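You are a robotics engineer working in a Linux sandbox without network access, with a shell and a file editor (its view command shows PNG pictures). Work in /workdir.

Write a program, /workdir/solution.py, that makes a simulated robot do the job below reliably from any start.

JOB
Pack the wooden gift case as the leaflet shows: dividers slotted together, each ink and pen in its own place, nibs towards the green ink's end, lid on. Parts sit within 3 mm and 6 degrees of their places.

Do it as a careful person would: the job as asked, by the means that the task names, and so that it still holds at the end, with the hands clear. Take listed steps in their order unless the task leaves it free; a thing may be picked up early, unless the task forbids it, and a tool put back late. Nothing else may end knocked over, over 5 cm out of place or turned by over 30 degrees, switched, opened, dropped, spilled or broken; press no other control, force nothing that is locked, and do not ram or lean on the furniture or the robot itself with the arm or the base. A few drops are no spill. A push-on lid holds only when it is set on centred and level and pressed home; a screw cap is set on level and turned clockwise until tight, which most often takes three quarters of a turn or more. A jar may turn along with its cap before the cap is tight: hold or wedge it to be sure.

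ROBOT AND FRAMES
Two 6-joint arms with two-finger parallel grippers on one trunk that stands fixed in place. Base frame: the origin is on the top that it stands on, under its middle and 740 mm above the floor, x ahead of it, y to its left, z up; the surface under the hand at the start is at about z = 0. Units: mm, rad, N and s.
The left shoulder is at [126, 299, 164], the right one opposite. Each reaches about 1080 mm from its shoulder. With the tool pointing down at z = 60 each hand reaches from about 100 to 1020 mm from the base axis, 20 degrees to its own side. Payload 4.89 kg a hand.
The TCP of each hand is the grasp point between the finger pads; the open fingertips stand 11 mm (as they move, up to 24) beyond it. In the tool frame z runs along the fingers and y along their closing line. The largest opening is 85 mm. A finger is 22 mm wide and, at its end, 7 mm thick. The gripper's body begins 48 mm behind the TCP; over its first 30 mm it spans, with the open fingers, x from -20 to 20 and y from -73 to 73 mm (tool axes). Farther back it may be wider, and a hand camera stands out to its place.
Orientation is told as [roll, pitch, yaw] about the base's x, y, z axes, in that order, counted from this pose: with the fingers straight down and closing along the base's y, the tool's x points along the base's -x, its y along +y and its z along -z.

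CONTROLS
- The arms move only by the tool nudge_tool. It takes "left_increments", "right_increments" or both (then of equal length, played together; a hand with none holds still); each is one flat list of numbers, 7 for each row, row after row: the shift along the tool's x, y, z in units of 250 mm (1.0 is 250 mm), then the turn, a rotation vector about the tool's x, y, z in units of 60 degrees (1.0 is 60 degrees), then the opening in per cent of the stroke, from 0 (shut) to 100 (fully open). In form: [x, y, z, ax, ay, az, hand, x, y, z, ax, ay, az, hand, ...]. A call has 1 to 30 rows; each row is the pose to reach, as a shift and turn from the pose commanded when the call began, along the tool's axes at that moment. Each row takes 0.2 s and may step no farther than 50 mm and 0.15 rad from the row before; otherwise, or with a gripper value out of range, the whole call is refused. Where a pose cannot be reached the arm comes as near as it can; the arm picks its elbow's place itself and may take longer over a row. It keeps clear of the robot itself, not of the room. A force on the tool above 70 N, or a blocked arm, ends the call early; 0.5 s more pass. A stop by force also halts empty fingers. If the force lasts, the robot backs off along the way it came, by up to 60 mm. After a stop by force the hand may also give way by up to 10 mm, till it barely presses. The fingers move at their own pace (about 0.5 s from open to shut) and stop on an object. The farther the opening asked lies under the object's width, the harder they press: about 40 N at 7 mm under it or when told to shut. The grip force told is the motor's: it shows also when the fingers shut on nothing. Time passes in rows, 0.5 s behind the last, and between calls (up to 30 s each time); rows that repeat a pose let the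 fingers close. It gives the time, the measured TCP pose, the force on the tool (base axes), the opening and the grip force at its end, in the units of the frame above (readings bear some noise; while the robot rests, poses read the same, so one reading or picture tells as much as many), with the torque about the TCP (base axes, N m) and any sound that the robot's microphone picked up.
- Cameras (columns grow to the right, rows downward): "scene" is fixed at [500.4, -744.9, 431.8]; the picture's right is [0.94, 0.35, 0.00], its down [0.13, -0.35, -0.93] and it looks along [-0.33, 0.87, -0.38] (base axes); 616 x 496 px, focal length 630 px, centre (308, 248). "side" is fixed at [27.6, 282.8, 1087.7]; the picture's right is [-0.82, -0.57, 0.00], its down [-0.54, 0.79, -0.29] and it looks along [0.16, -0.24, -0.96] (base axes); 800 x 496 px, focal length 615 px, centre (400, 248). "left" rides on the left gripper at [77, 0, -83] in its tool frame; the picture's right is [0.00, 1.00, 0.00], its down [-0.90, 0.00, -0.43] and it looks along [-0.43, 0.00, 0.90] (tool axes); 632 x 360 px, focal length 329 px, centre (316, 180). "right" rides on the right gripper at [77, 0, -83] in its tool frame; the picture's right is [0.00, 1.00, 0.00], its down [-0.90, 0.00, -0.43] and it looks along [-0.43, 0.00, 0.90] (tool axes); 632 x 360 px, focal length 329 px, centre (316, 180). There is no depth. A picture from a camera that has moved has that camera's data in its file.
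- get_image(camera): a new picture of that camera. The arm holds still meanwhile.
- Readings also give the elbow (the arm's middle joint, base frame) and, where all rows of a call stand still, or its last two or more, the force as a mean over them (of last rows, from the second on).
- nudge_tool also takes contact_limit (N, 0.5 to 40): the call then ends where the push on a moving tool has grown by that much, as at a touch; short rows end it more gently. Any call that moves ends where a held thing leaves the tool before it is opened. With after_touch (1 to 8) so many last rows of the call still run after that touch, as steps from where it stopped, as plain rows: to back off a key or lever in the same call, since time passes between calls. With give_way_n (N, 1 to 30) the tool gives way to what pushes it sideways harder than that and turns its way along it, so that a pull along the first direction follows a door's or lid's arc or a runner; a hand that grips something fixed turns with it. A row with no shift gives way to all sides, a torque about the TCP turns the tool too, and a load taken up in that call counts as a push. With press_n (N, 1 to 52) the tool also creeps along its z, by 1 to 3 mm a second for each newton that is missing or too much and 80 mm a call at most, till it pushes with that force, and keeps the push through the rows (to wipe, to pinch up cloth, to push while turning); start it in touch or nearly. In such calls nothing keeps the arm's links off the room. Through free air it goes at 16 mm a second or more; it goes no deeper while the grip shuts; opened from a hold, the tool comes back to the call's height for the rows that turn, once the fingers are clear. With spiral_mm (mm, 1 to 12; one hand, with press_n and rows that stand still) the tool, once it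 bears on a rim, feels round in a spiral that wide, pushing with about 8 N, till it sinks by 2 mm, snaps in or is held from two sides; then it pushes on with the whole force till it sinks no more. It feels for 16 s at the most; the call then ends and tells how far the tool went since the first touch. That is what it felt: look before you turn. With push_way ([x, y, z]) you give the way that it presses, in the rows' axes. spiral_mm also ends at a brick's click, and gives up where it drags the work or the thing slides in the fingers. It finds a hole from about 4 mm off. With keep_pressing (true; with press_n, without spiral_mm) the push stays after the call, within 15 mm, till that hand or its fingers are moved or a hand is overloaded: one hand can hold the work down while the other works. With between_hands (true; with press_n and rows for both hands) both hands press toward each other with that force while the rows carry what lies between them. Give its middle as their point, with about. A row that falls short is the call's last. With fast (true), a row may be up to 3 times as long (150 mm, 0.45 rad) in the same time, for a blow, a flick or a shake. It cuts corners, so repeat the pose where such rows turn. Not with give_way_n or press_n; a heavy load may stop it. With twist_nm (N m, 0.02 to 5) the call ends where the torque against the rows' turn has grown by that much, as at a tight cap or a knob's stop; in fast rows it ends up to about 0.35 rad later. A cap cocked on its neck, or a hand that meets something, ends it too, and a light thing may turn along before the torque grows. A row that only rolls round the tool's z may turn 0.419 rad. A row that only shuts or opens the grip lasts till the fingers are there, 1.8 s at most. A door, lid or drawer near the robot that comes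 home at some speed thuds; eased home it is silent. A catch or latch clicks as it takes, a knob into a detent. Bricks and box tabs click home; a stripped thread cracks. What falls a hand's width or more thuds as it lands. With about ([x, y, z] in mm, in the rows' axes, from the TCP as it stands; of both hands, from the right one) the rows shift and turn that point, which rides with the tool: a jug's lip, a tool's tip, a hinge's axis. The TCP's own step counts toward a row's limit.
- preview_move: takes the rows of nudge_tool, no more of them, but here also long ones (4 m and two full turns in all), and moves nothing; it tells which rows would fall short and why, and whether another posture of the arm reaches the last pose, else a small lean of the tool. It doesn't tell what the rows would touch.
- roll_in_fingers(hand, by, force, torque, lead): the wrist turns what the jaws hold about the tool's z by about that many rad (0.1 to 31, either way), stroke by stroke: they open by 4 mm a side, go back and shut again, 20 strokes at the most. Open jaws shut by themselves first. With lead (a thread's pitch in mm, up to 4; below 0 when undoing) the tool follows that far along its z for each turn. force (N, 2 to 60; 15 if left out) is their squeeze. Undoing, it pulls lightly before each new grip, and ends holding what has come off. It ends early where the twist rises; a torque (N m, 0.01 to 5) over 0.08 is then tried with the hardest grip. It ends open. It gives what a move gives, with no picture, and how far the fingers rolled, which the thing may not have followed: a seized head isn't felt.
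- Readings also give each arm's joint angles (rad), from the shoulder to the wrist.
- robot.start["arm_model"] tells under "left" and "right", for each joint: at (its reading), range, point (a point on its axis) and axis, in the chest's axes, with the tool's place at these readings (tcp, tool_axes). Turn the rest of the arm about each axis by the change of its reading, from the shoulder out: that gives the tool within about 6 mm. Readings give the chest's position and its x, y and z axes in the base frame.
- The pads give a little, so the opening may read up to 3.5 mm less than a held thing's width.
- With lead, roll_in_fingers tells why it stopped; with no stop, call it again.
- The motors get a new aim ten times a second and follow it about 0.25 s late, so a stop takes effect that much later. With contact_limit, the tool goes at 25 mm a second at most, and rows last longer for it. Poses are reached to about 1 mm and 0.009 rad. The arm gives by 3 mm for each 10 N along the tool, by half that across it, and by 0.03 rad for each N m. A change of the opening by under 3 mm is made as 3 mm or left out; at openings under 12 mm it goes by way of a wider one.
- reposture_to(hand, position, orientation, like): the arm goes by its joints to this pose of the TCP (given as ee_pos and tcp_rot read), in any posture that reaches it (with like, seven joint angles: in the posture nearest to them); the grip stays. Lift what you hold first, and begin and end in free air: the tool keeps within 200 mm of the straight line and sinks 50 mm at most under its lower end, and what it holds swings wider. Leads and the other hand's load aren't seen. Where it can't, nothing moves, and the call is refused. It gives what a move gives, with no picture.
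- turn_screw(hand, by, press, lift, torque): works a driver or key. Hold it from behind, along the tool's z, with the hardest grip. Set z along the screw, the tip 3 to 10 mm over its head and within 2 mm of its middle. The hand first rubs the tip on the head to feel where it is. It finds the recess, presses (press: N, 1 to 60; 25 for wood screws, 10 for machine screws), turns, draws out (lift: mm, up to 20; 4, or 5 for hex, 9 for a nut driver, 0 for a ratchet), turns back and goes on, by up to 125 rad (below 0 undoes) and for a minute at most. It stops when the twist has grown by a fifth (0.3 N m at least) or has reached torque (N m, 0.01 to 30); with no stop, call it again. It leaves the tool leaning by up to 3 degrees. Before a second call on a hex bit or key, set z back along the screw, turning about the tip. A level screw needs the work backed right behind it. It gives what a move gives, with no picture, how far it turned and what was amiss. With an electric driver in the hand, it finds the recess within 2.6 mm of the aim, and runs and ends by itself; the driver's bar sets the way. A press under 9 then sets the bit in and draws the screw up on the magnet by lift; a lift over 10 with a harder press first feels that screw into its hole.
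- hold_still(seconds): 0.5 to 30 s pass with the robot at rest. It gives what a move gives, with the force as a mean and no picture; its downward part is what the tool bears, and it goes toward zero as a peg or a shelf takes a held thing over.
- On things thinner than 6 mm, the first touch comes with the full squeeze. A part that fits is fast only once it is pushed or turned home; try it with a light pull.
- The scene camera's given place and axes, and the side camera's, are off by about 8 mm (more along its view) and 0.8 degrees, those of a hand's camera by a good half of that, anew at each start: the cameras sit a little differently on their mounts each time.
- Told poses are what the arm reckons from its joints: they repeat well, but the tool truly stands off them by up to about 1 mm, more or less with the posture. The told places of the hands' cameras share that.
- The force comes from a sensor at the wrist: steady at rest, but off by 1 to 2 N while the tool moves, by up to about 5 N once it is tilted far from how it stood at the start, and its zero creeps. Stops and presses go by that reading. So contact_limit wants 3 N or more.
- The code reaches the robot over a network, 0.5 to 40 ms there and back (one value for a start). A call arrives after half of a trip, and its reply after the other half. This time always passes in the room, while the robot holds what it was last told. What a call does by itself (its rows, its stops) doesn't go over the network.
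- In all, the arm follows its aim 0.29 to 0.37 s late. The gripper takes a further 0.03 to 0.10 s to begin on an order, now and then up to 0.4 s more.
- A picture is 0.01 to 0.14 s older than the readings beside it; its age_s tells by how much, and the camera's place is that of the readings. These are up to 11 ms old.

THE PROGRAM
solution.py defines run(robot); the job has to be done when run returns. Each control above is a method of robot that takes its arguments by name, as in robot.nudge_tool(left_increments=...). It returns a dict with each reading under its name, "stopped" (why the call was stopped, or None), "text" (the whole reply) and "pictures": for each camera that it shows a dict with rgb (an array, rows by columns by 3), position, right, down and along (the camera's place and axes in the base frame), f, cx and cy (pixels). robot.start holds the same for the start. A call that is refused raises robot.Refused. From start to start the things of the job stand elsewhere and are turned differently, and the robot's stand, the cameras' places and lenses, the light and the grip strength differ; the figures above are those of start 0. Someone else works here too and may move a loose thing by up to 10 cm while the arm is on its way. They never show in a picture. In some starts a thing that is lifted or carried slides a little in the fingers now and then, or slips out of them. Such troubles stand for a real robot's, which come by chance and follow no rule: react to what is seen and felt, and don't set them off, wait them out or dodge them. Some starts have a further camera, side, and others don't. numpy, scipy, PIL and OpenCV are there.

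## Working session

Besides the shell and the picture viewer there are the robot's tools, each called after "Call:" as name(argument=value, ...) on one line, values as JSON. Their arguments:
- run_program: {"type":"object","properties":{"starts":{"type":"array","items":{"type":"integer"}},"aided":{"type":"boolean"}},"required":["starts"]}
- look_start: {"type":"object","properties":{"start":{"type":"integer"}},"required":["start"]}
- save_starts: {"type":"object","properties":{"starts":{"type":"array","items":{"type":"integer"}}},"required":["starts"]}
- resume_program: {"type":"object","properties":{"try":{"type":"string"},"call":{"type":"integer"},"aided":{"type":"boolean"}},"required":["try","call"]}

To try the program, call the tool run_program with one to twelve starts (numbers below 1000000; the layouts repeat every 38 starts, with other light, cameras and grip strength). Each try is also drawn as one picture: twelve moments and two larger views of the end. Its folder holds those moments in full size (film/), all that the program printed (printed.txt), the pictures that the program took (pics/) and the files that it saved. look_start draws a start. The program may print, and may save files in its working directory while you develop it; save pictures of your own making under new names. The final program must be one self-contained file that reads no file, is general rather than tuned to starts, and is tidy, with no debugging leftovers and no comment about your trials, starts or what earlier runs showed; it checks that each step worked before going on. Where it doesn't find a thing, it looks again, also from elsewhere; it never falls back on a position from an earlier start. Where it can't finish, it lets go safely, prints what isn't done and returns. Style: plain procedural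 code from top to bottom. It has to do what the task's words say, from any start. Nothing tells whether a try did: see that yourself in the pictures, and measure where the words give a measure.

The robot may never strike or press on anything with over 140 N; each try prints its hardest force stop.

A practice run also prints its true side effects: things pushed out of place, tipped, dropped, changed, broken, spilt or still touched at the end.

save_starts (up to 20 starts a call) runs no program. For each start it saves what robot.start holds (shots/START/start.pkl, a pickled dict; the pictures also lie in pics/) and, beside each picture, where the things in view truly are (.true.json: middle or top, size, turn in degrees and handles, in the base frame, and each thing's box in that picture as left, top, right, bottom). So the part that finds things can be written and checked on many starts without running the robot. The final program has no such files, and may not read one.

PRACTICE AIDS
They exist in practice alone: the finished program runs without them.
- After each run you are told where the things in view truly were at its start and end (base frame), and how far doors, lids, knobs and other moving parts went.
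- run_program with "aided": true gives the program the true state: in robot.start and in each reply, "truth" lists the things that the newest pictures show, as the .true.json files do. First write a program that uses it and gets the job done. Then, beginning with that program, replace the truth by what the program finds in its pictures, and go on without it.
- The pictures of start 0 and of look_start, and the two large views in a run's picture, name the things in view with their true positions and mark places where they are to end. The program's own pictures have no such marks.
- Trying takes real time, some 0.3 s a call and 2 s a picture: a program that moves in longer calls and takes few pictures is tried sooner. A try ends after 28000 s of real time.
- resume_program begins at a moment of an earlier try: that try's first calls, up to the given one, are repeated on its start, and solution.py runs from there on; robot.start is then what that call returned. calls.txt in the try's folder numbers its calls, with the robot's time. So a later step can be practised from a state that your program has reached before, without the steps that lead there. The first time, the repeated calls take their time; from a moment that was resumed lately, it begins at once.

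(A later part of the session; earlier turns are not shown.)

Call:
run_program(starts=[141,142,143,144,145,146,147,148,149,150,151,152])

```text
start 141: the program ran to its end; ended at 801 s after 571 calls; force stops 0; side effects: none; picture: runs/058_start141/film.png
truly, at the start (base frame, mm): wooden gift case middle [322.0, -84.0, 18.0], turned -170.0 degrees; long divider middle [365.0, 200.0, 19.0], turned -90.0 degrees; long divider middle [405.0, 200.0, 19.0], turned -90.0 degrees; notched divider middle [245.0, 200.0, 19.0], turned -90.0 degrees; notched divider middle [285.0, 200.0, 19.0], turned -90.0 degrees; notched divider middle [325.0, 200.0, 19.0], turned -90.0 degrees; small red ink bottle middle [216.0, -413.0, 26.0], turned 97.0 degrees; small orange ink bottle middle [427.0, -219.0, 26.0], turned -81.0 degrees; small yellow ink bottle middle [470.0, -47.0, 26.0], turned -114.0 degrees; small green ink bottle middle [425.0, -297.0, 26.0], turned -158.0 degrees; small teal ink bottle middle [307.0, -257.0, 26.0], turned 84.0 degrees; small blue ink bottle middle [180.0, -531.0, 26.0], turned 163.0 degrees; small purple ink bottle middle [158.0, -106.0, 26.0], turned 51.0 degrees; small pink ink bottle middle [313.0, -322.0, 26.0], turned 37.0 degrees; blue gift pen middle [468.0, 240.0, 23.0], turned -90.0 degrees; red gift pen middle [512.0, 240.0, 23.0], turned -90.0 degrees
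truly, at the end (base frame, mm): wooden gift case middle [310.0, -83.0, 18.0], turned -170.0 degrees; long divider middle [315.0, -114.0, 20.0], turned 10.0 degrees; long divider middle [304.0, -51.0, 20.0], turned 10.0 degrees; notched divider middle [266.0, -90.0, 20.0], turned -80.0 degrees; notched divider middle [353.0, -75.0, 20.0], turned -80.0 degrees; notched divider middle [309.0, -82.0, 20.0], turned -80.0 degrees; small red ink bottle middle [235.0, -42.0, 31.0], turned 107.0 degrees; small orange ink bottle middle [278.0, -34.0, 31.0], turned -31.0 degrees; small yellow ink bottle middle [323.0, -26.0, 31.0], turned -105.0 degrees; small green ink bottle middle [365.0, -19.0, 31.0], turned -122.0 degrees; small teal ink bottle middle [254.0, -148.0, 31.0], turned 113.0 degrees; small purple ink bottle middle [340.0, -134.0, 31.0], turned 41.0 degrees; small pink ink bottle middle [383.0, -126.0, 31.0], turned 66.0 degrees; blue gift pen middle [307.0, -71.0, 30.0], turned 10.0 degrees; red gift pen middle [311.0, -95.0, 30.0], turned 11.0 degrees; window lid middle [310.0, -84.0, 56.0], turned -170.0 degrees
green ink: it is not where it was seen before
The case is packed and closed.

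start 142: the program ran to its end; ended at 785 s after 561 calls; force stops 0; side effects: none; picture: runs/058_start142/film.png
truly, at the start (base frame, mm): wooden gift case middle [264.0, -7.0, 18.0], turned 89.0 degrees; long divider middle [315.0, 250.0, 19.0], turned -90.0 degrees; long divider middle [355.0, 250.0, 19.0], turned -90.0 degrees; notched divider middle [195.0, 250.0, 19.0], turned -90.0 degrees; notched divider middle [235.0, 250.0, 19.0], turned -90.0 degrees; notched divider middle [275.0, 250.0, 19.0], turned -90.0 degrees; small red ink bottle middle [241.0, -193.0, 26.0], turned -40.0 degrees; small orange ink bottle middle [269.0, -296.0, 26.0], turned -62.0 degrees; small yellow ink bottle middle [445.0, -173.0, 26.0], turned -90.0 degrees; small green ink bottle middle [35.0, -106.0, 26.0], turned 16.0 degrees; small teal ink bottle middle [48.0, -261.0, 26.0], turned -39.0 degrees; small blue ink bottle middle [159.0, -279.0, 26.0], turned 87.0 degrees; small purple ink bottle middle [106.0, -127.0, 26.0], turned -132.0 degrees; small pink ink bottle middle [119.0, -24.0, 26.0], turned 133.0 degrees; blue gift pen middle [418.0, 290.0, 23.0], turned -90.0 degrees; red gift pen middle [460.0, 309.0, 23.0], turned -84.0 degrees
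truly, at the end (base frame, mm): wooden gift case middle [257.0, -4.0, 18.0], turned 89.0 degrees; long divider middle [289.0, -5.0, 20.0], turned -91.0 degrees; long divider middle [225.0, -3.0, 20.0], turned -91.0 degrees; notched divider middle [256.0, -48.0, 20.0], turned 179.0 degrees; notched divider middle [258.0, 40.0, 20.0], turned -1.0 degrees; notched divider middle [257.0, -4.0, 20.0], turned -1.0 degrees; small red ink bottle middle [202.0, -69.0, 31.0], turned -31.0 degrees; small orange ink bottle middle [202.0, -26.0, 31.0], turned 26.0 degrees; small yellow ink bottle middle [204.0, 18.0, 31.0], turned -61.0 degrees; small green ink bottle middle [205.0, 62.0, 31.0], turned -15.0 degrees; small teal ink bottle middle [310.0, -72.0, 31.0], turned -130.0 degrees; small blue ink bottle middle [311.0, -29.0, 31.0], turned -124.0 degrees; small purple ink bottle middle [312.0, 15.0, 31.0], turned -143.0 degrees; small pink ink bottle middle [313.0, 61.0, 31.0], turned 21.0 degrees; blue gift pen middle [244.0, -5.0, 30.0], turned 88.0 degrees; red gift pen middle [270.0, -6.0, 30.0], turned 97.0 degrees
red ink: it is not where it was seen before
The case is packed and closed.

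start 143: the program ran to its end; ended at 761 s after 526 calls; force stops 0; side effects: none; picture: runs/058_start143/film.png
truly, at the start (base frame, mm): wooden gift case middle [331.0, 84.0, 18.0], turned -92.0 degrees; long divider middle [365.0, 300.0, 19.0], turned -90.0 degrees; long divider middle [405.0, 300.0, 19.0], turned -90.0 degrees; notched divider middle [245.0, 300.0, 19.0], turned -90.0 degrees; notched divider middle [285.0, 300.0, 19.0], turned -90.0 degrees; notched divider middle [325.0, 300.0, 19.0], turned -90.0 degrees; small red ink bottle middle [252.0, -163.0, 26.0], turned 6.0 degrees; small orange ink bottle middle [100.0, -159.0, 26.0], turned -112.0 degrees; small yellow ink bottle middle [486.0, -38.0, 26.0], turned -89.0 degrees; small green ink bottle middle [198.0, -227.0, 26.0], turned -150.0 degrees; small teal ink bottle middle [374.0, -121.0, 26.0], turned -46.0 degrees; small blue ink bottle middle [299.0, -359.0, 26.0], turned -57.0 degrees; small purple ink bottle middle [264.0, -431.0, 26.0], turned 175.0 degrees; small pink ink bottle middle [190.0, 132.0, 26.0], turned 168.0 degrees; blue gift pen middle [468.0, 340.0, 23.0], turned -90.0 degrees; red gift pen middle [512.0, 340.0, 23.0], turned -90.0 degrees
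truly, at the end (base frame, mm): wooden gift case middle [330.0, 89.0, 18.0], turned -92.0 degrees; long divider middle [362.0, 88.0, 20.0], turned 88.0 degrees; long divider middle [298.0, 90.0, 20.0], turned 88.0 degrees; notched divider middle [329.0, 45.0, 20.0], turned 178.0 degrees; notched divider middle [332.0, 133.0, 20.0], turned -2.0 degrees; notched divider middle [330.0, 89.0, 20.0], turned 178.0 degrees; small red ink bottle middle [274.0, 26.0, 31.0], turned 13.0 degrees; small orange ink bottle middle [276.0, 69.0, 31.0], turned -66.0 degrees; small yellow ink bottle middle [276.0, 113.0, 31.0], turned -82.0 degrees; small green ink bottle middle [280.0, 156.0, 31.0], turned -22.0 degrees; small teal ink bottle middle [381.0, 22.0, 31.0], turned -38.0 degrees; small blue ink bottle middle [384.0, 65.0, 31.0], turned 31.0 degrees; small purple ink bottle middle [385.0, 109.0, 31.0], turned -162.0 degrees; small pink ink bottle middle [386.0, 153.0, 31.0], turned 156.0 degrees; blue gift pen middle [318.0, 89.0, 30.0], turned 89.0 degrees; red gift pen middle [343.0, 87.0, 30.0], turned 83.0 degrees
The case is packed and closed.

start 144: the program ran to its end; ended at 756 s after 528 calls; force stops 0; side effects: none; picture: runs/058_start144/film.png
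truly, at the start (base frame, mm): wooden gift case middle [393.0, 107.0, 18.0], turned 54.0 degrees; long divider middle [365.0, 400.0, 19.0], turned -90.0 degrees; long divider middle [405.0, 400.0, 19.0], turned -90.0 degrees; notched divider middle [245.0, 400.0, 19.0], turned -90.0 degrees; notched divider middle [285.0, 400.0, 19.0], turned -90.0 degrees; notched divider middle [325.0, 400.0, 19.0], turned -90.0 degrees; small red ink bottle middle [91.0, 101.0, 26.0], turned -28.0 degrees; small orange ink bottle middle [66.0, -153.0, 26.0], turned 141.0 degrees; small yellow ink bottle middle [320.0, -201.0, 26.0], turned 4.0 degrees; small green ink bottle middle [182.0, -147.0, 26.0], turned -135.0 degrees; small teal ink bottle middle [123.0, -236.0, 26.0], turned 107.0 degrees; small blue ink bottle middle [181.0, 52.0, 26.0], turned 141.0 degrees; small purple ink bottle middle [239.0, -71.0, 26.0], turned 135.0 degrees; small pink ink bottle middle [193.0, 241.0, 26.0], turned 147.0 degrees; blue gift pen middle [468.0, 440.0, 23.0], turned -90.0 degrees; red gift pen middle [514.0, 452.0, 23.0], turned -21.0 degrees
truly, at the end (base frame, mm): wooden gift case middle [381.0, 107.0, 18.0], turned 54.0 degrees; long divider middle [407.0, 89.0, 20.0], turned -126.0 degrees; long divider middle [355.0, 127.0, 20.0], turned -126.0 degrees; notched divider middle [355.0, 72.0, 20.0], turned 144.0 degrees; notched divider middle [407.0, 143.0, 20.0], turned -36.0 degrees; notched divider middle [381.0, 107.0, 20.0], turned 144.0 degrees; small red ink bottle middle [298.0, 86.0, 31.0], turned 110.0 degrees; small orange ink bottle middle [324.0, 122.0, 31.0], turned 135.0 degrees; small yellow ink bottle middle [350.0, 158.0, 31.0], turned 38.0 degrees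; small green ink bottle middle [376.0, 193.0, 31.0], turned -121.0 degrees; small teal ink bottle middle [385.0, 22.0, 31.0], turned -119.0 degrees; small blue ink bottle middle [412.0, 58.0, 31.0], turned 114.0 degrees; small purple ink bottle middle [437.0, 93.0, 31.0], turned 129.0 degrees; small pink ink bottle middle [462.0, 128.0, 31.0], turned 1.0 degrees; blue gift pen middle [371.0, 114.0, 30.0], turned 52.0 degrees; red gift pen middle [391.0, 99.0, 30.0], turned 55.0 degrees
red ink: it is not where it was seen before
The case is packed and closed.

start 145: the program ran to its end; ended at 717 s after 528 calls; force stops 0; side effects: none; picture: runs/058_start145/film.png
truly, at the start (base frame, mm): wooden gift case middle [305.0, 12.0, 18.0], turned -12.0 degrees; long divider middle [365.0, 250.0, 19.0], turned -90.0 degrees; long divider middle [405.0, 250.0, 19.0], turned -90.0 degrees; notched divider middle [245.0, 250.0, 19.0], turned -90.0 degrees; notched divider middle [285.0, 250.0, 19.0], turned -90.0 degrees; notched divider middle [325.0, 250.0, 19.0], turned -90.0 degrees; small red ink bottle middle [360.0, -128.0, 26.0], turned 78.0 degrees; small orange ink bottle middle [260.0, -210.0, 26.0], turned -33.0 degrees; small yellow ink bottle middle [432.0, -446.0, 26.0], turned 133.0 degrees; small green ink bottle middle [297.0, -303.0, 26.0], turned -77.0 degrees; small teal ink bottle middle [429.0, -147.0, 26.0], turned 142.0 degrees; small blue ink bottle middle [287.0, -136.0, 26.0], turned -166.0 degrees; small purple ink bottle middle [209.0, -364.0, 26.0], turned 48.0 degrees; small pink ink bottle middle [160.0, -243.0, 26.0], turned 36.0 degrees; blue gift pen middle [468.0, 290.0, 23.0], turned -90.0 degrees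; red gift pen middle [512.0, 290.0, 23.0], turned -90.0 degrees
truly, at the end (base frame, mm): wooden gift case middle [306.0, 20.0, 18.0], turned -12.0 degrees; long divider middle [312.0, 52.0, 20.0], turned -12.0 degrees; long divider middle [299.0, -11.0, 20.0], turned -12.0 degrees; notched divider middle [349.0, 11.0, 20.0], turned -102.0 degrees; notched divider middle [263.0, 29.0, 20.0], turned -102.0 degrees; notched divider middle [306.0, 20.0, 20.0], turned -102.0 degrees; small red ink bottle middle [360.0, -47.0, 31.0], turned 66.0 degrees; small orange ink bottle middle [317.0, -38.0, 31.0], turned -5.0 degrees; small yellow ink bottle middle [274.0, -29.0, 31.0], turned -159.0 degrees; small green ink bottle middle [230.0, -20.0, 31.0], turned -29.0 degrees; small teal ink bottle middle [381.0, 59.0, 31.0], turned 170.0 degrees; small blue ink bottle middle [339.0, 67.0, 31.0], turned -138.0 degrees; small purple ink bottle middle [295.0, 77.0, 31.0], turned 56.0 degrees; small pink ink bottle middle [252.0, 86.0, 31.0], turned 4.0 degrees; blue gift pen middle [305.0, 8.0, 30.0], turned 168.0 degrees; red gift pen middle [310.0, 32.0, 30.0], turned 173.0 degrees
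blue pen: a pen is not seen in its notches
The case is packed and closed.

start 146: the program ran to its end; ended at 795 s after 541 calls; force stops 0; side effects: none; picture: runs/058_start146/film.png
truly, at the start (base frame, mm): wooden gift case middle [321.0, 62.0, 18.0], turned -101.0 degrees; long divider middle [365.0, 300.0, 19.0], turned -90.0 degrees; long divider middle [405.0, 300.0, 19.0], turned -90.0 degrees; notched divider middle [245.0, 300.0, 19.0], turned -90.0 degrees; notched divider middle [285.0, 300.0, 19.0], turned -90.0 degrees; notched divider middle [325.0, 300.0, 19.0], turned -90.0 degrees; small red ink bottle middle [315.0, -332.0, 26.0], turned -78.0 degrees; small orange ink bottle middle [195.0, -389.0, 26.0], turned 175.0 degrees; small yellow ink bottle middle [211.0, -224.0, 26.0], turned -103.0 degrees; small green ink bottle middle [155.0, 28.0, 26.0], turned -128.0 degrees; small teal ink bottle middle [279.0, -161.0, 26.0], turned -36.0 degrees; small blue ink bottle middle [82.0, -99.0, 26.0], turned 54.0 degrees; small purple ink bottle middle [466.0, 70.0, 26.0], turned 38.0 degrees; small pink ink bottle middle [373.0, -155.0, 26.0], turned -107.0 degrees; blue gift pen middle [468.0, 340.0, 23.0], turned -90.0 degrees; red gift pen middle [512.0, 340.0, 23.0], turned -90.0 degrees
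truly, at the end (base frame, mm): wooden gift case middle [309.0, 69.0, 18.0], turned -101.0 degrees; long divider middle [340.0, 63.0, 20.0], turned 79.0 degrees; long divider middle [277.0, 75.0, 20.0], turned 79.0 degrees; notched divider middle [300.0, 26.0, 20.0], turned 169.0 degrees; notched divider middle [317.0, 113.0, 20.0], turned -11.0 degrees; notched divider middle [308.0, 69.0, 20.0], turned 169.0 degrees; small red ink bottle middle [243.0, 15.0, 31.0], turned 2.0 degrees; small orange ink bottle middle [252.0, 58.0, 31.0], turned 95.0 degrees; small yellow ink bottle middle [261.0, 102.0, 31.0], turned -84.0 degrees; small green ink bottle middle [269.0, 143.0, 31.0], turned 171.0 degrees; small teal ink bottle middle [349.0, -6.0, 31.0], turned -18.0 degrees; small blue ink bottle middle [358.0, 37.0, 31.0], turned 13.0 degrees; small purple ink bottle middle [366.0, 80.0, 31.0], turned 37.0 degrees; small pink ink bottle middle [374.0, 123.0, 31.0], turned -88.0 degrees; blue gift pen middle [296.0, 71.0, 30.0], turned 81.0 degrees; red gift pen middle [320.0, 67.0, 30.0], turned 92.0 degrees
orange ink: it is not where it was seen before
The case is packed and closed.

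start 147: the program ran to its end; ended at 828 s after 560 calls; force stops 0; side effects: none; picture: runs/058_start147/film.png
truly, at the start (base frame, mm): wooden gift case middle [197.0, 107.0, 18.0], turned -3.0 degrees; long divider middle [315.0, 350.0, 19.0], turned -90.0 degrees; long divider middle [355.0, 350.0, 19.0], turned -90.0 degrees; notched divider middle [195.0, 350.0, 19.0], turned -90.0 degrees; notched divider middle [235.0, 350.0, 19.0], turned -90.0 degrees; notched divider middle [275.0, 350.0, 19.0], turned -90.0 degrees; small red ink bottle middle [113.0, -201.0, 26.0], turned -84.0 degrees; small orange ink bottle middle [190.0, -131.0, 26.0], turned 78.0 degrees; small yellow ink bottle middle [263.0, -69.0, 26.0], turned 144.0 degrees; small green ink bottle middle [251.0, -262.0, 26.0], turned -60.0 degrees; small teal ink bottle middle [193.0, -384.0, 26.0], turned -35.0 degrees; small blue ink bottle middle [405.0, 0.0, 26.0], turned 120.0 degrees; small purple ink bottle middle [329.0, -25.0, 26.0], turned 180.0 degrees; small pink ink bottle middle [401.0, -77.0, 26.0], turned -130.0 degrees; blue gift pen middle [418.0, 390.0, 23.0], turned -90.0 degrees; red gift pen middle [461.0, 408.0, 23.0], turned -98.0 degrees
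truly, at the end (base frame, mm): wooden gift case middle [197.0, 113.0, 18.0], turned -3.0 degrees; long divider middle [199.0, 145.0, 20.0], turned 177.0 degrees; long divider middle [195.0, 81.0, 20.0], turned 177.0 degrees; notched divider middle [241.0, 111.0, 20.0], turned -93.0 degrees; notched divider middle [153.0, 116.0, 20.0], turned -93.0 degrees; notched divider middle [197.0, 113.0, 20.0], turned -93.0 degrees; small red ink bottle middle [259.0, 56.0, 31.0], turned -47.0 degrees; small orange ink bottle middle [216.0, 58.0, 31.0], turned 83.0 degrees; small yellow ink bottle middle [172.0, 61.0, 31.0], turned 161.0 degrees; small green ink bottle middle [129.0, 63.0, 31.0], turned 157.0 degrees; small teal ink bottle middle [267.0, 164.0, 31.0], turned -59.0 degrees; small blue ink bottle middle [222.0, 166.0, 31.0], turned 136.0 degrees; small purple ink bottle middle [178.0, 168.0, 31.0], turned -163.0 degrees; small pink ink bottle middle [134.0, 170.0, 31.0], turned -73.0 degrees; blue gift pen middle [197.0, 100.0, 30.0], turned 175.0 degrees; red gift pen middle [199.0, 125.0, 30.0], turned 178.0 degrees
orange ink: it is not where it was seen before
The case is packed and closed.

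start 148: the program ran to its end; ended at 818 s after 556 calls; force stops 0; side effects: none; picture: runs/058_start148/film.png
truly, at the start (base frame, mm): wooden gift case middle [407.0, 63.0, 18.0], turned -97.0 degrees; long divider middle [365.0, 300.0, 19.0], turned -90.0 degrees; long divider middle [405.0, 300.0, 19.0], turned -90.0 degrees; notched divider middle [245.0, 300.0, 19.0], turned -90.0 degrees; notched divider middle [285.0, 300.0, 19.0], turned -90.0 degrees; notched divider middle [325.0, 300.0, 19.0], turned -90.0 degrees; small red ink bottle middle [125.0, -9.0, 26.0], turned -142.0 degrees; small orange ink bottle middle [320.0, -293.0, 26.0], turned -3.0 degrees; small yellow ink bottle middle [203.0, 135.0, 26.0], turned 6.0 degrees; small green ink bottle middle [203.0, -304.0, 26.0], turned -173.0 degrees; small teal ink bottle middle [230.0, -72.0, 26.0], turned 2.0 degrees; small blue ink bottle middle [458.0, -112.0, 26.0], turned -158.0 degrees; small purple ink bottle middle [218.0, 19.0, 26.0], turned 3.0 degrees; small pink ink bottle middle [332.0, -86.0, 26.0], turned -131.0 degrees; blue gift pen middle [468.0, 340.0, 23.0], turned -90.0 degrees; red gift pen middle [511.0, 336.0, 23.0], turned -117.0 degrees
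truly, at the end (base frame, mm): wooden gift case middle [397.0, 70.0, 18.0], turned -98.0 degrees; long divider middle [428.0, 66.0, 20.0], turned 82.0 degrees; long divider middle [365.0, 75.0, 20.0], turned 82.0 degrees; notched divider middle [390.0, 27.0, 20.0], turned 172.0 degrees; notched divider middle [403.0, 114.0, 20.0], turned -8.0 degrees; notched divider middle [397.0, 70.0, 20.0], turned 172.0 degrees; small red ink bottle middle [333.0, 13.0, 31.0], turned 0.0 degrees; small orange ink bottle middle [341.0, 56.0, 31.0], turned 39.0 degrees; small yellow ink bottle middle [346.0, 100.0, 31.0], turned -12.0 degrees; small green ink bottle middle [353.0, 143.0, 31.0], turned 29.0 degrees; small teal ink bottle middle [441.0, -3.0, 31.0], turned 4.0 degrees; small blue ink bottle middle [446.0, 40.0, 31.0], turned -136.0 degrees; small purple ink bottle middle [453.0, 84.0, 31.0], turned -15.0 degrees; small pink ink bottle middle [460.0, 127.0, 31.0], turned -127.0 degrees; blue gift pen middle [384.0, 71.0, 30.0], turned 80.0 degrees; red gift pen middle [408.0, 68.0, 30.0], turned 80.0 degrees
pink ink: it slipped out of the fingers
The case is packed and closed.

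start 149: the program ran to its end; ended at 774 s after 517 calls; force stops 0; side effects: none; picture: runs/058_start149/film.png
truly, at the start (base frame, mm): wooden gift case middle [452.0, 99.0, 18.0], turned 176.0 degrees; long divider middle [365.0, 300.0, 19.0], turned -90.0 degrees; long divider middle [405.0, 300.0, 19.0], turned -90.0 degrees; notched divider middle [245.0, 300.0, 19.0], turned -90.0 degrees; notched divider middle [285.0, 300.0, 19.0], turned -90.0 degrees; notched divider middle [325.0, 300.0, 19.0], turned -90.0 degrees; small red ink bottle middle [183.0, 106.0, 26.0], turned -25.0 degrees; small orange ink bottle middle [282.0, -163.0, 26.0], turned 134.0 degrees; small yellow ink bottle middle [482.0, -41.0, 26.0], turned 124.0 degrees; small green ink bottle middle [190.0, 7.0, 26.0], turned -36.0 degrees; small teal ink bottle middle [166.0, -129.0, 26.0], turned -151.0 degrees; small blue ink bottle middle [344.0, -427.0, 26.0], turned -98.0 degrees; small purple ink bottle middle [89.0, -170.0, 26.0], turned 118.0 degrees; small pink ink bottle middle [385.0, -101.0, 26.0], turned -134.0 degrees; blue gift pen middle [468.0, 340.0, 23.0], turned -90.0 degrees; red gift pen middle [512.0, 340.0, 23.0], turned -90.0 degrees
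truly, at the end (base frame, mm): wooden gift case middle [447.0, 106.0, 18.0], turned 180.0 degrees; long divider middle [447.0, 137.0, 20.0], turned 180.0 degrees; long divider middle [447.0, 74.0, 20.0], turned -180.0 degrees; notched divider middle [491.0, 105.0, 20.0], turned 90.0 degrees; notched divider middle [403.0, 106.0, 20.0], turned -90.0 degrees; notched divider middle [447.0, 105.0, 20.0], turned 90.0 degrees; small red ink bottle middle [513.0, 52.0, 31.0], turned -6.0 degrees; small orange ink bottle middle [469.0, 52.0, 31.0], turned -146.0 degrees; small yellow ink bottle middle [425.0, 52.0, 31.0], turned 124.0 degrees; small green ink bottle middle [381.0, 52.0, 31.0], turned -16.0 degrees; small teal ink bottle middle [514.0, 161.0, 31.0], turned -111.0 degrees; small blue ink bottle middle [469.0, 160.0, 31.0], turned -38.0 degrees; small purple ink bottle middle [425.0, 160.0, 31.0], turned 98.0 degrees; small pink ink bottle middle [381.0, 160.0, 31.0], turned -114.0 degrees; blue gift pen middle [448.0, 94.0, 30.0], turned 179.0 degrees; red gift pen middle [448.0, 119.0, 30.0], turned -179.0 degrees
The case is packed and closed.

start 150: the program ran to its end; ended at 815 s after 592 calls; force stops 0; side effects: none; picture: runs/058_start150/film.png
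truly, at the start (base frame, mm): wooden gift case middle [417.0, -43.0, 18.0], turned -91.0 degrees; long divider middle [365.0, 200.0, 19.0], turned -90.0 degrees; long divider middle [405.0, 200.0, 19.0], turned -90.0 degrees; notched divider middle [245.0, 200.0, 19.0], turned -90.0 degrees; notched divider middle [285.0, 200.0, 19.0], turned -90.0 degrees; notched divider middle [325.0, 200.0, 19.0], turned -90.0 degrees; small red ink bottle middle [254.0, -183.0, 26.0], turned 157.0 degrees; small orange ink bottle middle [496.0, -211.0, 26.0], turned -125.0 degrees; small yellow ink bottle middle [165.0, -96.0, 26.0], turned -10.0 degrees; small green ink bottle middle [236.0, -106.0, 26.0], turned 47.0 degrees; small teal ink bottle middle [222.0, -457.0, 26.0], turned -25.0 degrees; small blue ink bottle middle [308.0, -534.0, 26.0], turned -172.0 degrees; small purple ink bottle middle [200.0, 33.0, 26.0], turned 106.0 degrees; small pink ink bottle middle [429.0, -298.0, 26.0], turned 17.0 degrees; blue gift pen middle [468.0, 240.0, 23.0], turned -90.0 degrees; red gift pen middle [512.0, 240.0, 23.0], turned -90.0 degrees
truly, at the end (base frame, mm): wooden gift case middle [416.0, -39.0, 18.0], turned -91.0 degrees; long divider middle [448.0, -39.0, 20.0], turned -91.0 degrees; long divider middle [384.0, -38.0, 20.0], turned -92.0 degrees; notched divider middle [414.0, -83.0, 20.0], turned -1.0 degrees; notched divider middle [418.0, 5.0, 20.0], turned -2.0 degrees; notched divider middle [416.0, -39.0, 20.0], turned -1.0 degrees; small red ink bottle middle [360.0, -104.0, 31.0], turned 165.0 degrees; small orange ink bottle middle [361.0, -59.0, 31.0], turned -96.0 degrees; small yellow ink bottle middle [363.0, -15.0, 31.0], turned -21.0 degrees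; small green ink bottle middle [364.0, 28.0, 31.0], turned 56.0 degrees; small teal ink bottle middle [469.0, -105.0, 31.0], turned -176.0 degrees; small blue ink bottle middle [470.0, -62.0, 31.0], turned -80.0 degrees; small purple ink bottle middle [471.0, -18.0, 31.0], turned 106.0 degrees; small pink ink bottle middle [472.0, 26.0, 31.0], turned 43.0 degrees; blue gift pen middle [404.0, -39.0, 30.0], turned 89.0 degrees; red gift pen middle [428.0, -40.0, 30.0], turned 90.0 degrees
purple ink: it is not where it was seen before
lid: it slipped out of the fingers
lid: it slipped out of the fingers
The case is packed and closed.

start 151: the program ran to its end; ended at 721 s after 508 calls; force stops 0; side effects: none; picture: runs/058_start151/film.png
truly, at the start (base frame, mm): wooden gift case middle [413.0, 25.0, 18.0], turned -162.0 degrees; long divider middle [365.0, 300.0, 19.0], turned -90.0 degrees; long divider middle [405.0, 300.0, 19.0], turned -90.0 degrees; notched divider middle [245.0, 300.0, 19.0], turned -90.0 degrees; notched divider middle [285.0, 300.0, 19.0], turned -90.0 degrees; notched divider middle [325.0, 300.0, 19.0], turned -90.0 degrees; small red ink bottle middle [387.0, -455.0, 26.0], turned 177.0 degrees; small orange ink bottle middle [271.0, -227.0, 26.0], turned -130.0 degrees; small yellow ink bottle middle [113.0, -308.0, 26.0], turned -26.0 degrees; small green ink bottle middle [82.0, -89.0, 26.0], turned 127.0 degrees; small teal ink bottle middle [237.0, -116.0, 26.0], turned 49.0 degrees; small blue ink bottle middle [147.0, -16.0, 26.0], turned -121.0 degrees; small purple ink bottle middle [154.0, -255.0, 26.0], turned 15.0 degrees; small pink ink bottle middle [232.0, 11.0, 26.0], turned 119.0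 degrees; blue gift pen middle [468.0, 342.0, 23.0], turned -89.0 degrees; red gift pen middle [512.0, 340.0, 23.0], turned -90.0 degrees
truly, at the end (base frame, mm): wooden gift case middle [411.0, 32.0, 18.0], turned -162.0 degrees; long divider middle [421.0, 2.0, 20.0], turned -162.0 degrees; long divider middle [401.0, 62.0, 20.0], turned -162.0 degrees; notched divider middle [369.0, 18.0, 20.0], turned 108.0 degrees; notched divider middle [453.0, 45.0, 20.0], turned -72.0 degrees; notched divider middle [411.0, 32.0, 20.0], turned 108.0 degrees; small red ink bottle middle [332.0, 63.0, 31.0], turned -107.0 degrees; small orange ink bottle middle [373.0, 75.0, 31.0], turned -112.0 degrees; small yellow ink bottle middle [415.0, 89.0, 31.0], turned 132.0 degrees; small green ink bottle middle [457.0, 104.0, 31.0], turned 65.0 degrees; small teal ink bottle middle [364.0, -41.0, 31.0], turned 47.0 degrees; small blue ink bottle middle [407.0, -26.0, 31.0], turned 117.0 degrees; small purple ink bottle middle [449.0, -12.0, 31.0], turned 176.0 degrees; small pink ink bottle middle [490.0, 1.0, 31.0], turned 97.0 degrees; blue gift pen middle [407.0, 43.0, 30.0], turned 18.0 degrees; red gift pen middle [414.0, 20.0, 30.0], turned 19.0 degrees
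The case is packed and closed.

start 152: the program ran to its end; ended at 785 s after 557 calls; force stops 0; side effects: none; picture: runs/058_start152/film.png
truly, at the start (base frame, mm): wooden gift case middle [213.0, 96.0, 18.0], turned 64.0 degrees; long divider middle [315.0, 350.0, 19.0], turned -90.0 degrees; long divider middle [355.0, 350.0, 19.0], turned -90.0 degrees; notched divider middle [195.0, 350.0, 19.0], turned -90.0 degrees; notched divider middle [235.0, 350.0, 19.0], turned -90.0 degrees; notched divider middle [275.0, 350.0, 19.0], turned -90.0 degrees; small red ink bottle middle [172.0, -264.0, 26.0], turned -130.0 degrees; small orange ink bottle middle [224.0, -184.0, 26.0], turned -168.0 degrees; small yellow ink bottle middle [471.0, 11.0, 26.0], turned -37.0 degrees; small green ink bottle middle [430.0, 138.0, 26.0], turned 153.0 degrees; small teal ink bottle middle [38.0, -251.0, 26.0], turned -113.0 degrees; small blue ink bottle middle [236.0, -116.0, 26.0], turned 141.0 degrees; small purple ink bottle middle [122.0, -171.0, 26.0], turned 9.0 degrees; small pink ink bottle middle [156.0, -73.0, 26.0], turned 100.0 degrees; blue gift pen middle [418.0, 411.0, 23.0], turned -172.0 degrees; red gift pen middle [460.0, 387.0, 23.0], turned -88.0 degrees
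truly, at the end (base frame, mm): wooden gift case middle [218.0, 105.0, 18.0], turned 64.0 degrees; long divider middle [246.0, 91.0, 20.0], turned 64.0 degrees; long divider middle [189.0, 119.0, 20.0], turned 64.0 degrees; notched divider middle [198.0, 65.0, 20.0], turned -26.0 degrees; notched divider middle [237.0, 145.0, 20.0], turned 154.0 degrees; notched divider middle [217.0, 104.0, 20.0], turned -26.0 degrees; small red ink bottle middle [141.0, 69.0, 31.0], turned -147.0 degrees; small orange ink bottle middle [159.0, 109.0, 31.0], turned -164.0 degrees; small green ink bottle middle [198.0, 189.0, 31.0], turned 137.0 degrees; small teal ink bottle middle [239.0, 23.0, 31.0], turned -89.0 degrees; small blue ink bottle middle [257.0, 62.0, 31.0], turned -175.0 degrees; small purple ink bottle middle [277.0, 101.0, 31.0], turned 52.0 degrees; small pink ink bottle middle [296.0, 141.0, 31.0], turned 144.0 degrees; blue gift pen middle [205.0, 110.0, 30.0], turned 47.0 degrees; red gift pen middle [228.0, 99.0, 30.0], turned 63.0 degrees; window lid middle [217.0, 104.0, 56.0], turned -116.0 degrees
yellow ink: it is not where it was seen before
The case is packed and closed.
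```

```bash
cd /workdir && cat tools/meas.py; cat /tmp/v2.py; cat /tmp/v5.py; python3 /tmp/v2.py 058; python3 /tmp/v5.py 058
```

```text
import sys,numpy as np
# line: start | case x y yaw | longs x y yaw;... | notched | inks (8, '-' if unlisted) | pens x y yaw | lid
def R(a): a=np.radians(a); return np.array([[np.cos(a),-np.sin(a)],[np.sin(a),np.cos(a)]])
for l in sys.stdin:
    if not l.strip(): continue
    p=l.split('|'); g=lambda s:[None if t.strip()=='-' else np.array(t.split(),float) for t in s.split(';') if t.strip()]
    c=g(p[1])[0]; L,N,I,P=map(g,p[2:6]); lid=g(p[6]) if len(p)>6 else []
    seats=np.array([[(-66,-22,22,66)[k%4],54 if k<4 else -54] for k in range(8)])
    yaw=min((c[2],c[2]+180),key=lambda y:np.linalg.norm((I[3][:2]-c[:2])@R(y)-seats[3]))
    loc=lambda q:(q[:2]-c[:2])@R(yaw); w=lambda a,per=180:abs((a+per/2)%per-per/2)
    dl=max(min(np.linalg.norm(loc(q)-[0,y]) for y in(32,-32)) for q in L); dn=max(min(np.linalg.norm(loc(q)-[x,0]) for x in(0,44,-44)) for q in N)
    da=max([w(q[2]-yaw) for q in L]+[w(q[2]-yaw-90) for q in N])
    di=max(np.linalg.norm(loc(q)-s) for q,s in zip(I,seats) if q is not None)
    dp=[np.linalg.norm(loc(q)-[0,y]) for q,y in zip(P,(12.5,-12.5))]
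    print(p[0],f'dividers {max(dl,dn):.1f}mm {da:.0f}deg  inks {di:.1f}  pens {dp[0]:.1f} {dp[1]:.1f}',[loc(q).round(1).tolist() for q in P],'told yaw off',[round(w(q[2]-yaw,360)) for q in P],*(f'lid {np.linalg.norm(loc(q)):.1f}mm {w(q[2]-yaw):.0f}deg' for q in lid))
import glob,os,sys,cv2,numpy as np
ims=[]
for d in sorted(glob.glob(f'/workdir/runs/{sys.argv[1]}_start*'),key=lambda d:int(d.split('start')[1])):
    F=sorted((f for f in glob.glob(d+'/pics/*.png')),key=lambda f:int(os.path.basename(f).split('_')[0]))
    im=cv2.imread(F[-3])[:330,150:480]; im=cv2.resize(im,None,fx=1.45,fy=1.45,interpolation=cv2.INTER_CUBIC)
    cv2.putText(im,d.split('_')[-1],(4,18),0,.6,(0,255,255),2); ims.append(im)
while len(ims)%4: ims.append(ims[0]*0)
cv2.imwrite('/workdir/view/v2.png',np.vstack([np.hstack(ims[i:i+4]) for i in range(0,len(ims),4)]))
import glob,os,sys,cv2,numpy as np
ims=[]
for d in sorted(glob.glob(f'/workdir/runs/{sys.argv[1]}_start*'),key=lambda d:int(d.split('start')[1])):
    film=cv2.imread(d+'/film.png')[600:1000,:640].astype(int)
    m=(film[...,0]>200)&(film[...,2]>200)&(film[...,1]<70)
    ys,xs=np.nonzero(m)
    cx,cy=(int((xs.min()+xs.max())/2),int((ys.min()+ys.max())/2)) if len(xs) else (350,200)
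    F=sorted(glob.glob(d+'/film/*.png'))
    im=cv2.imread(F[-1]); im=np.pad(im,((60,60),(80,80),(0,0)))[cy+10:cy+110,cx+10:cx+150]
    im=cv2.resize(im,None,fx=3.5,fy=3.5,interpolation=cv2.INTER_CUBIC)
    cv2.putText(im,d.split('_')[-1],(4,18),0,.6,(0,255,255),2); ims.append(im)
while len(ims)%4: ims.append(ims[0]*0)
cv2.imwrite('/workdir/view/v5.png',np.vstack([np.hstack(ims[i:i+4]) for i in range(0,len(ims),4)]))
```

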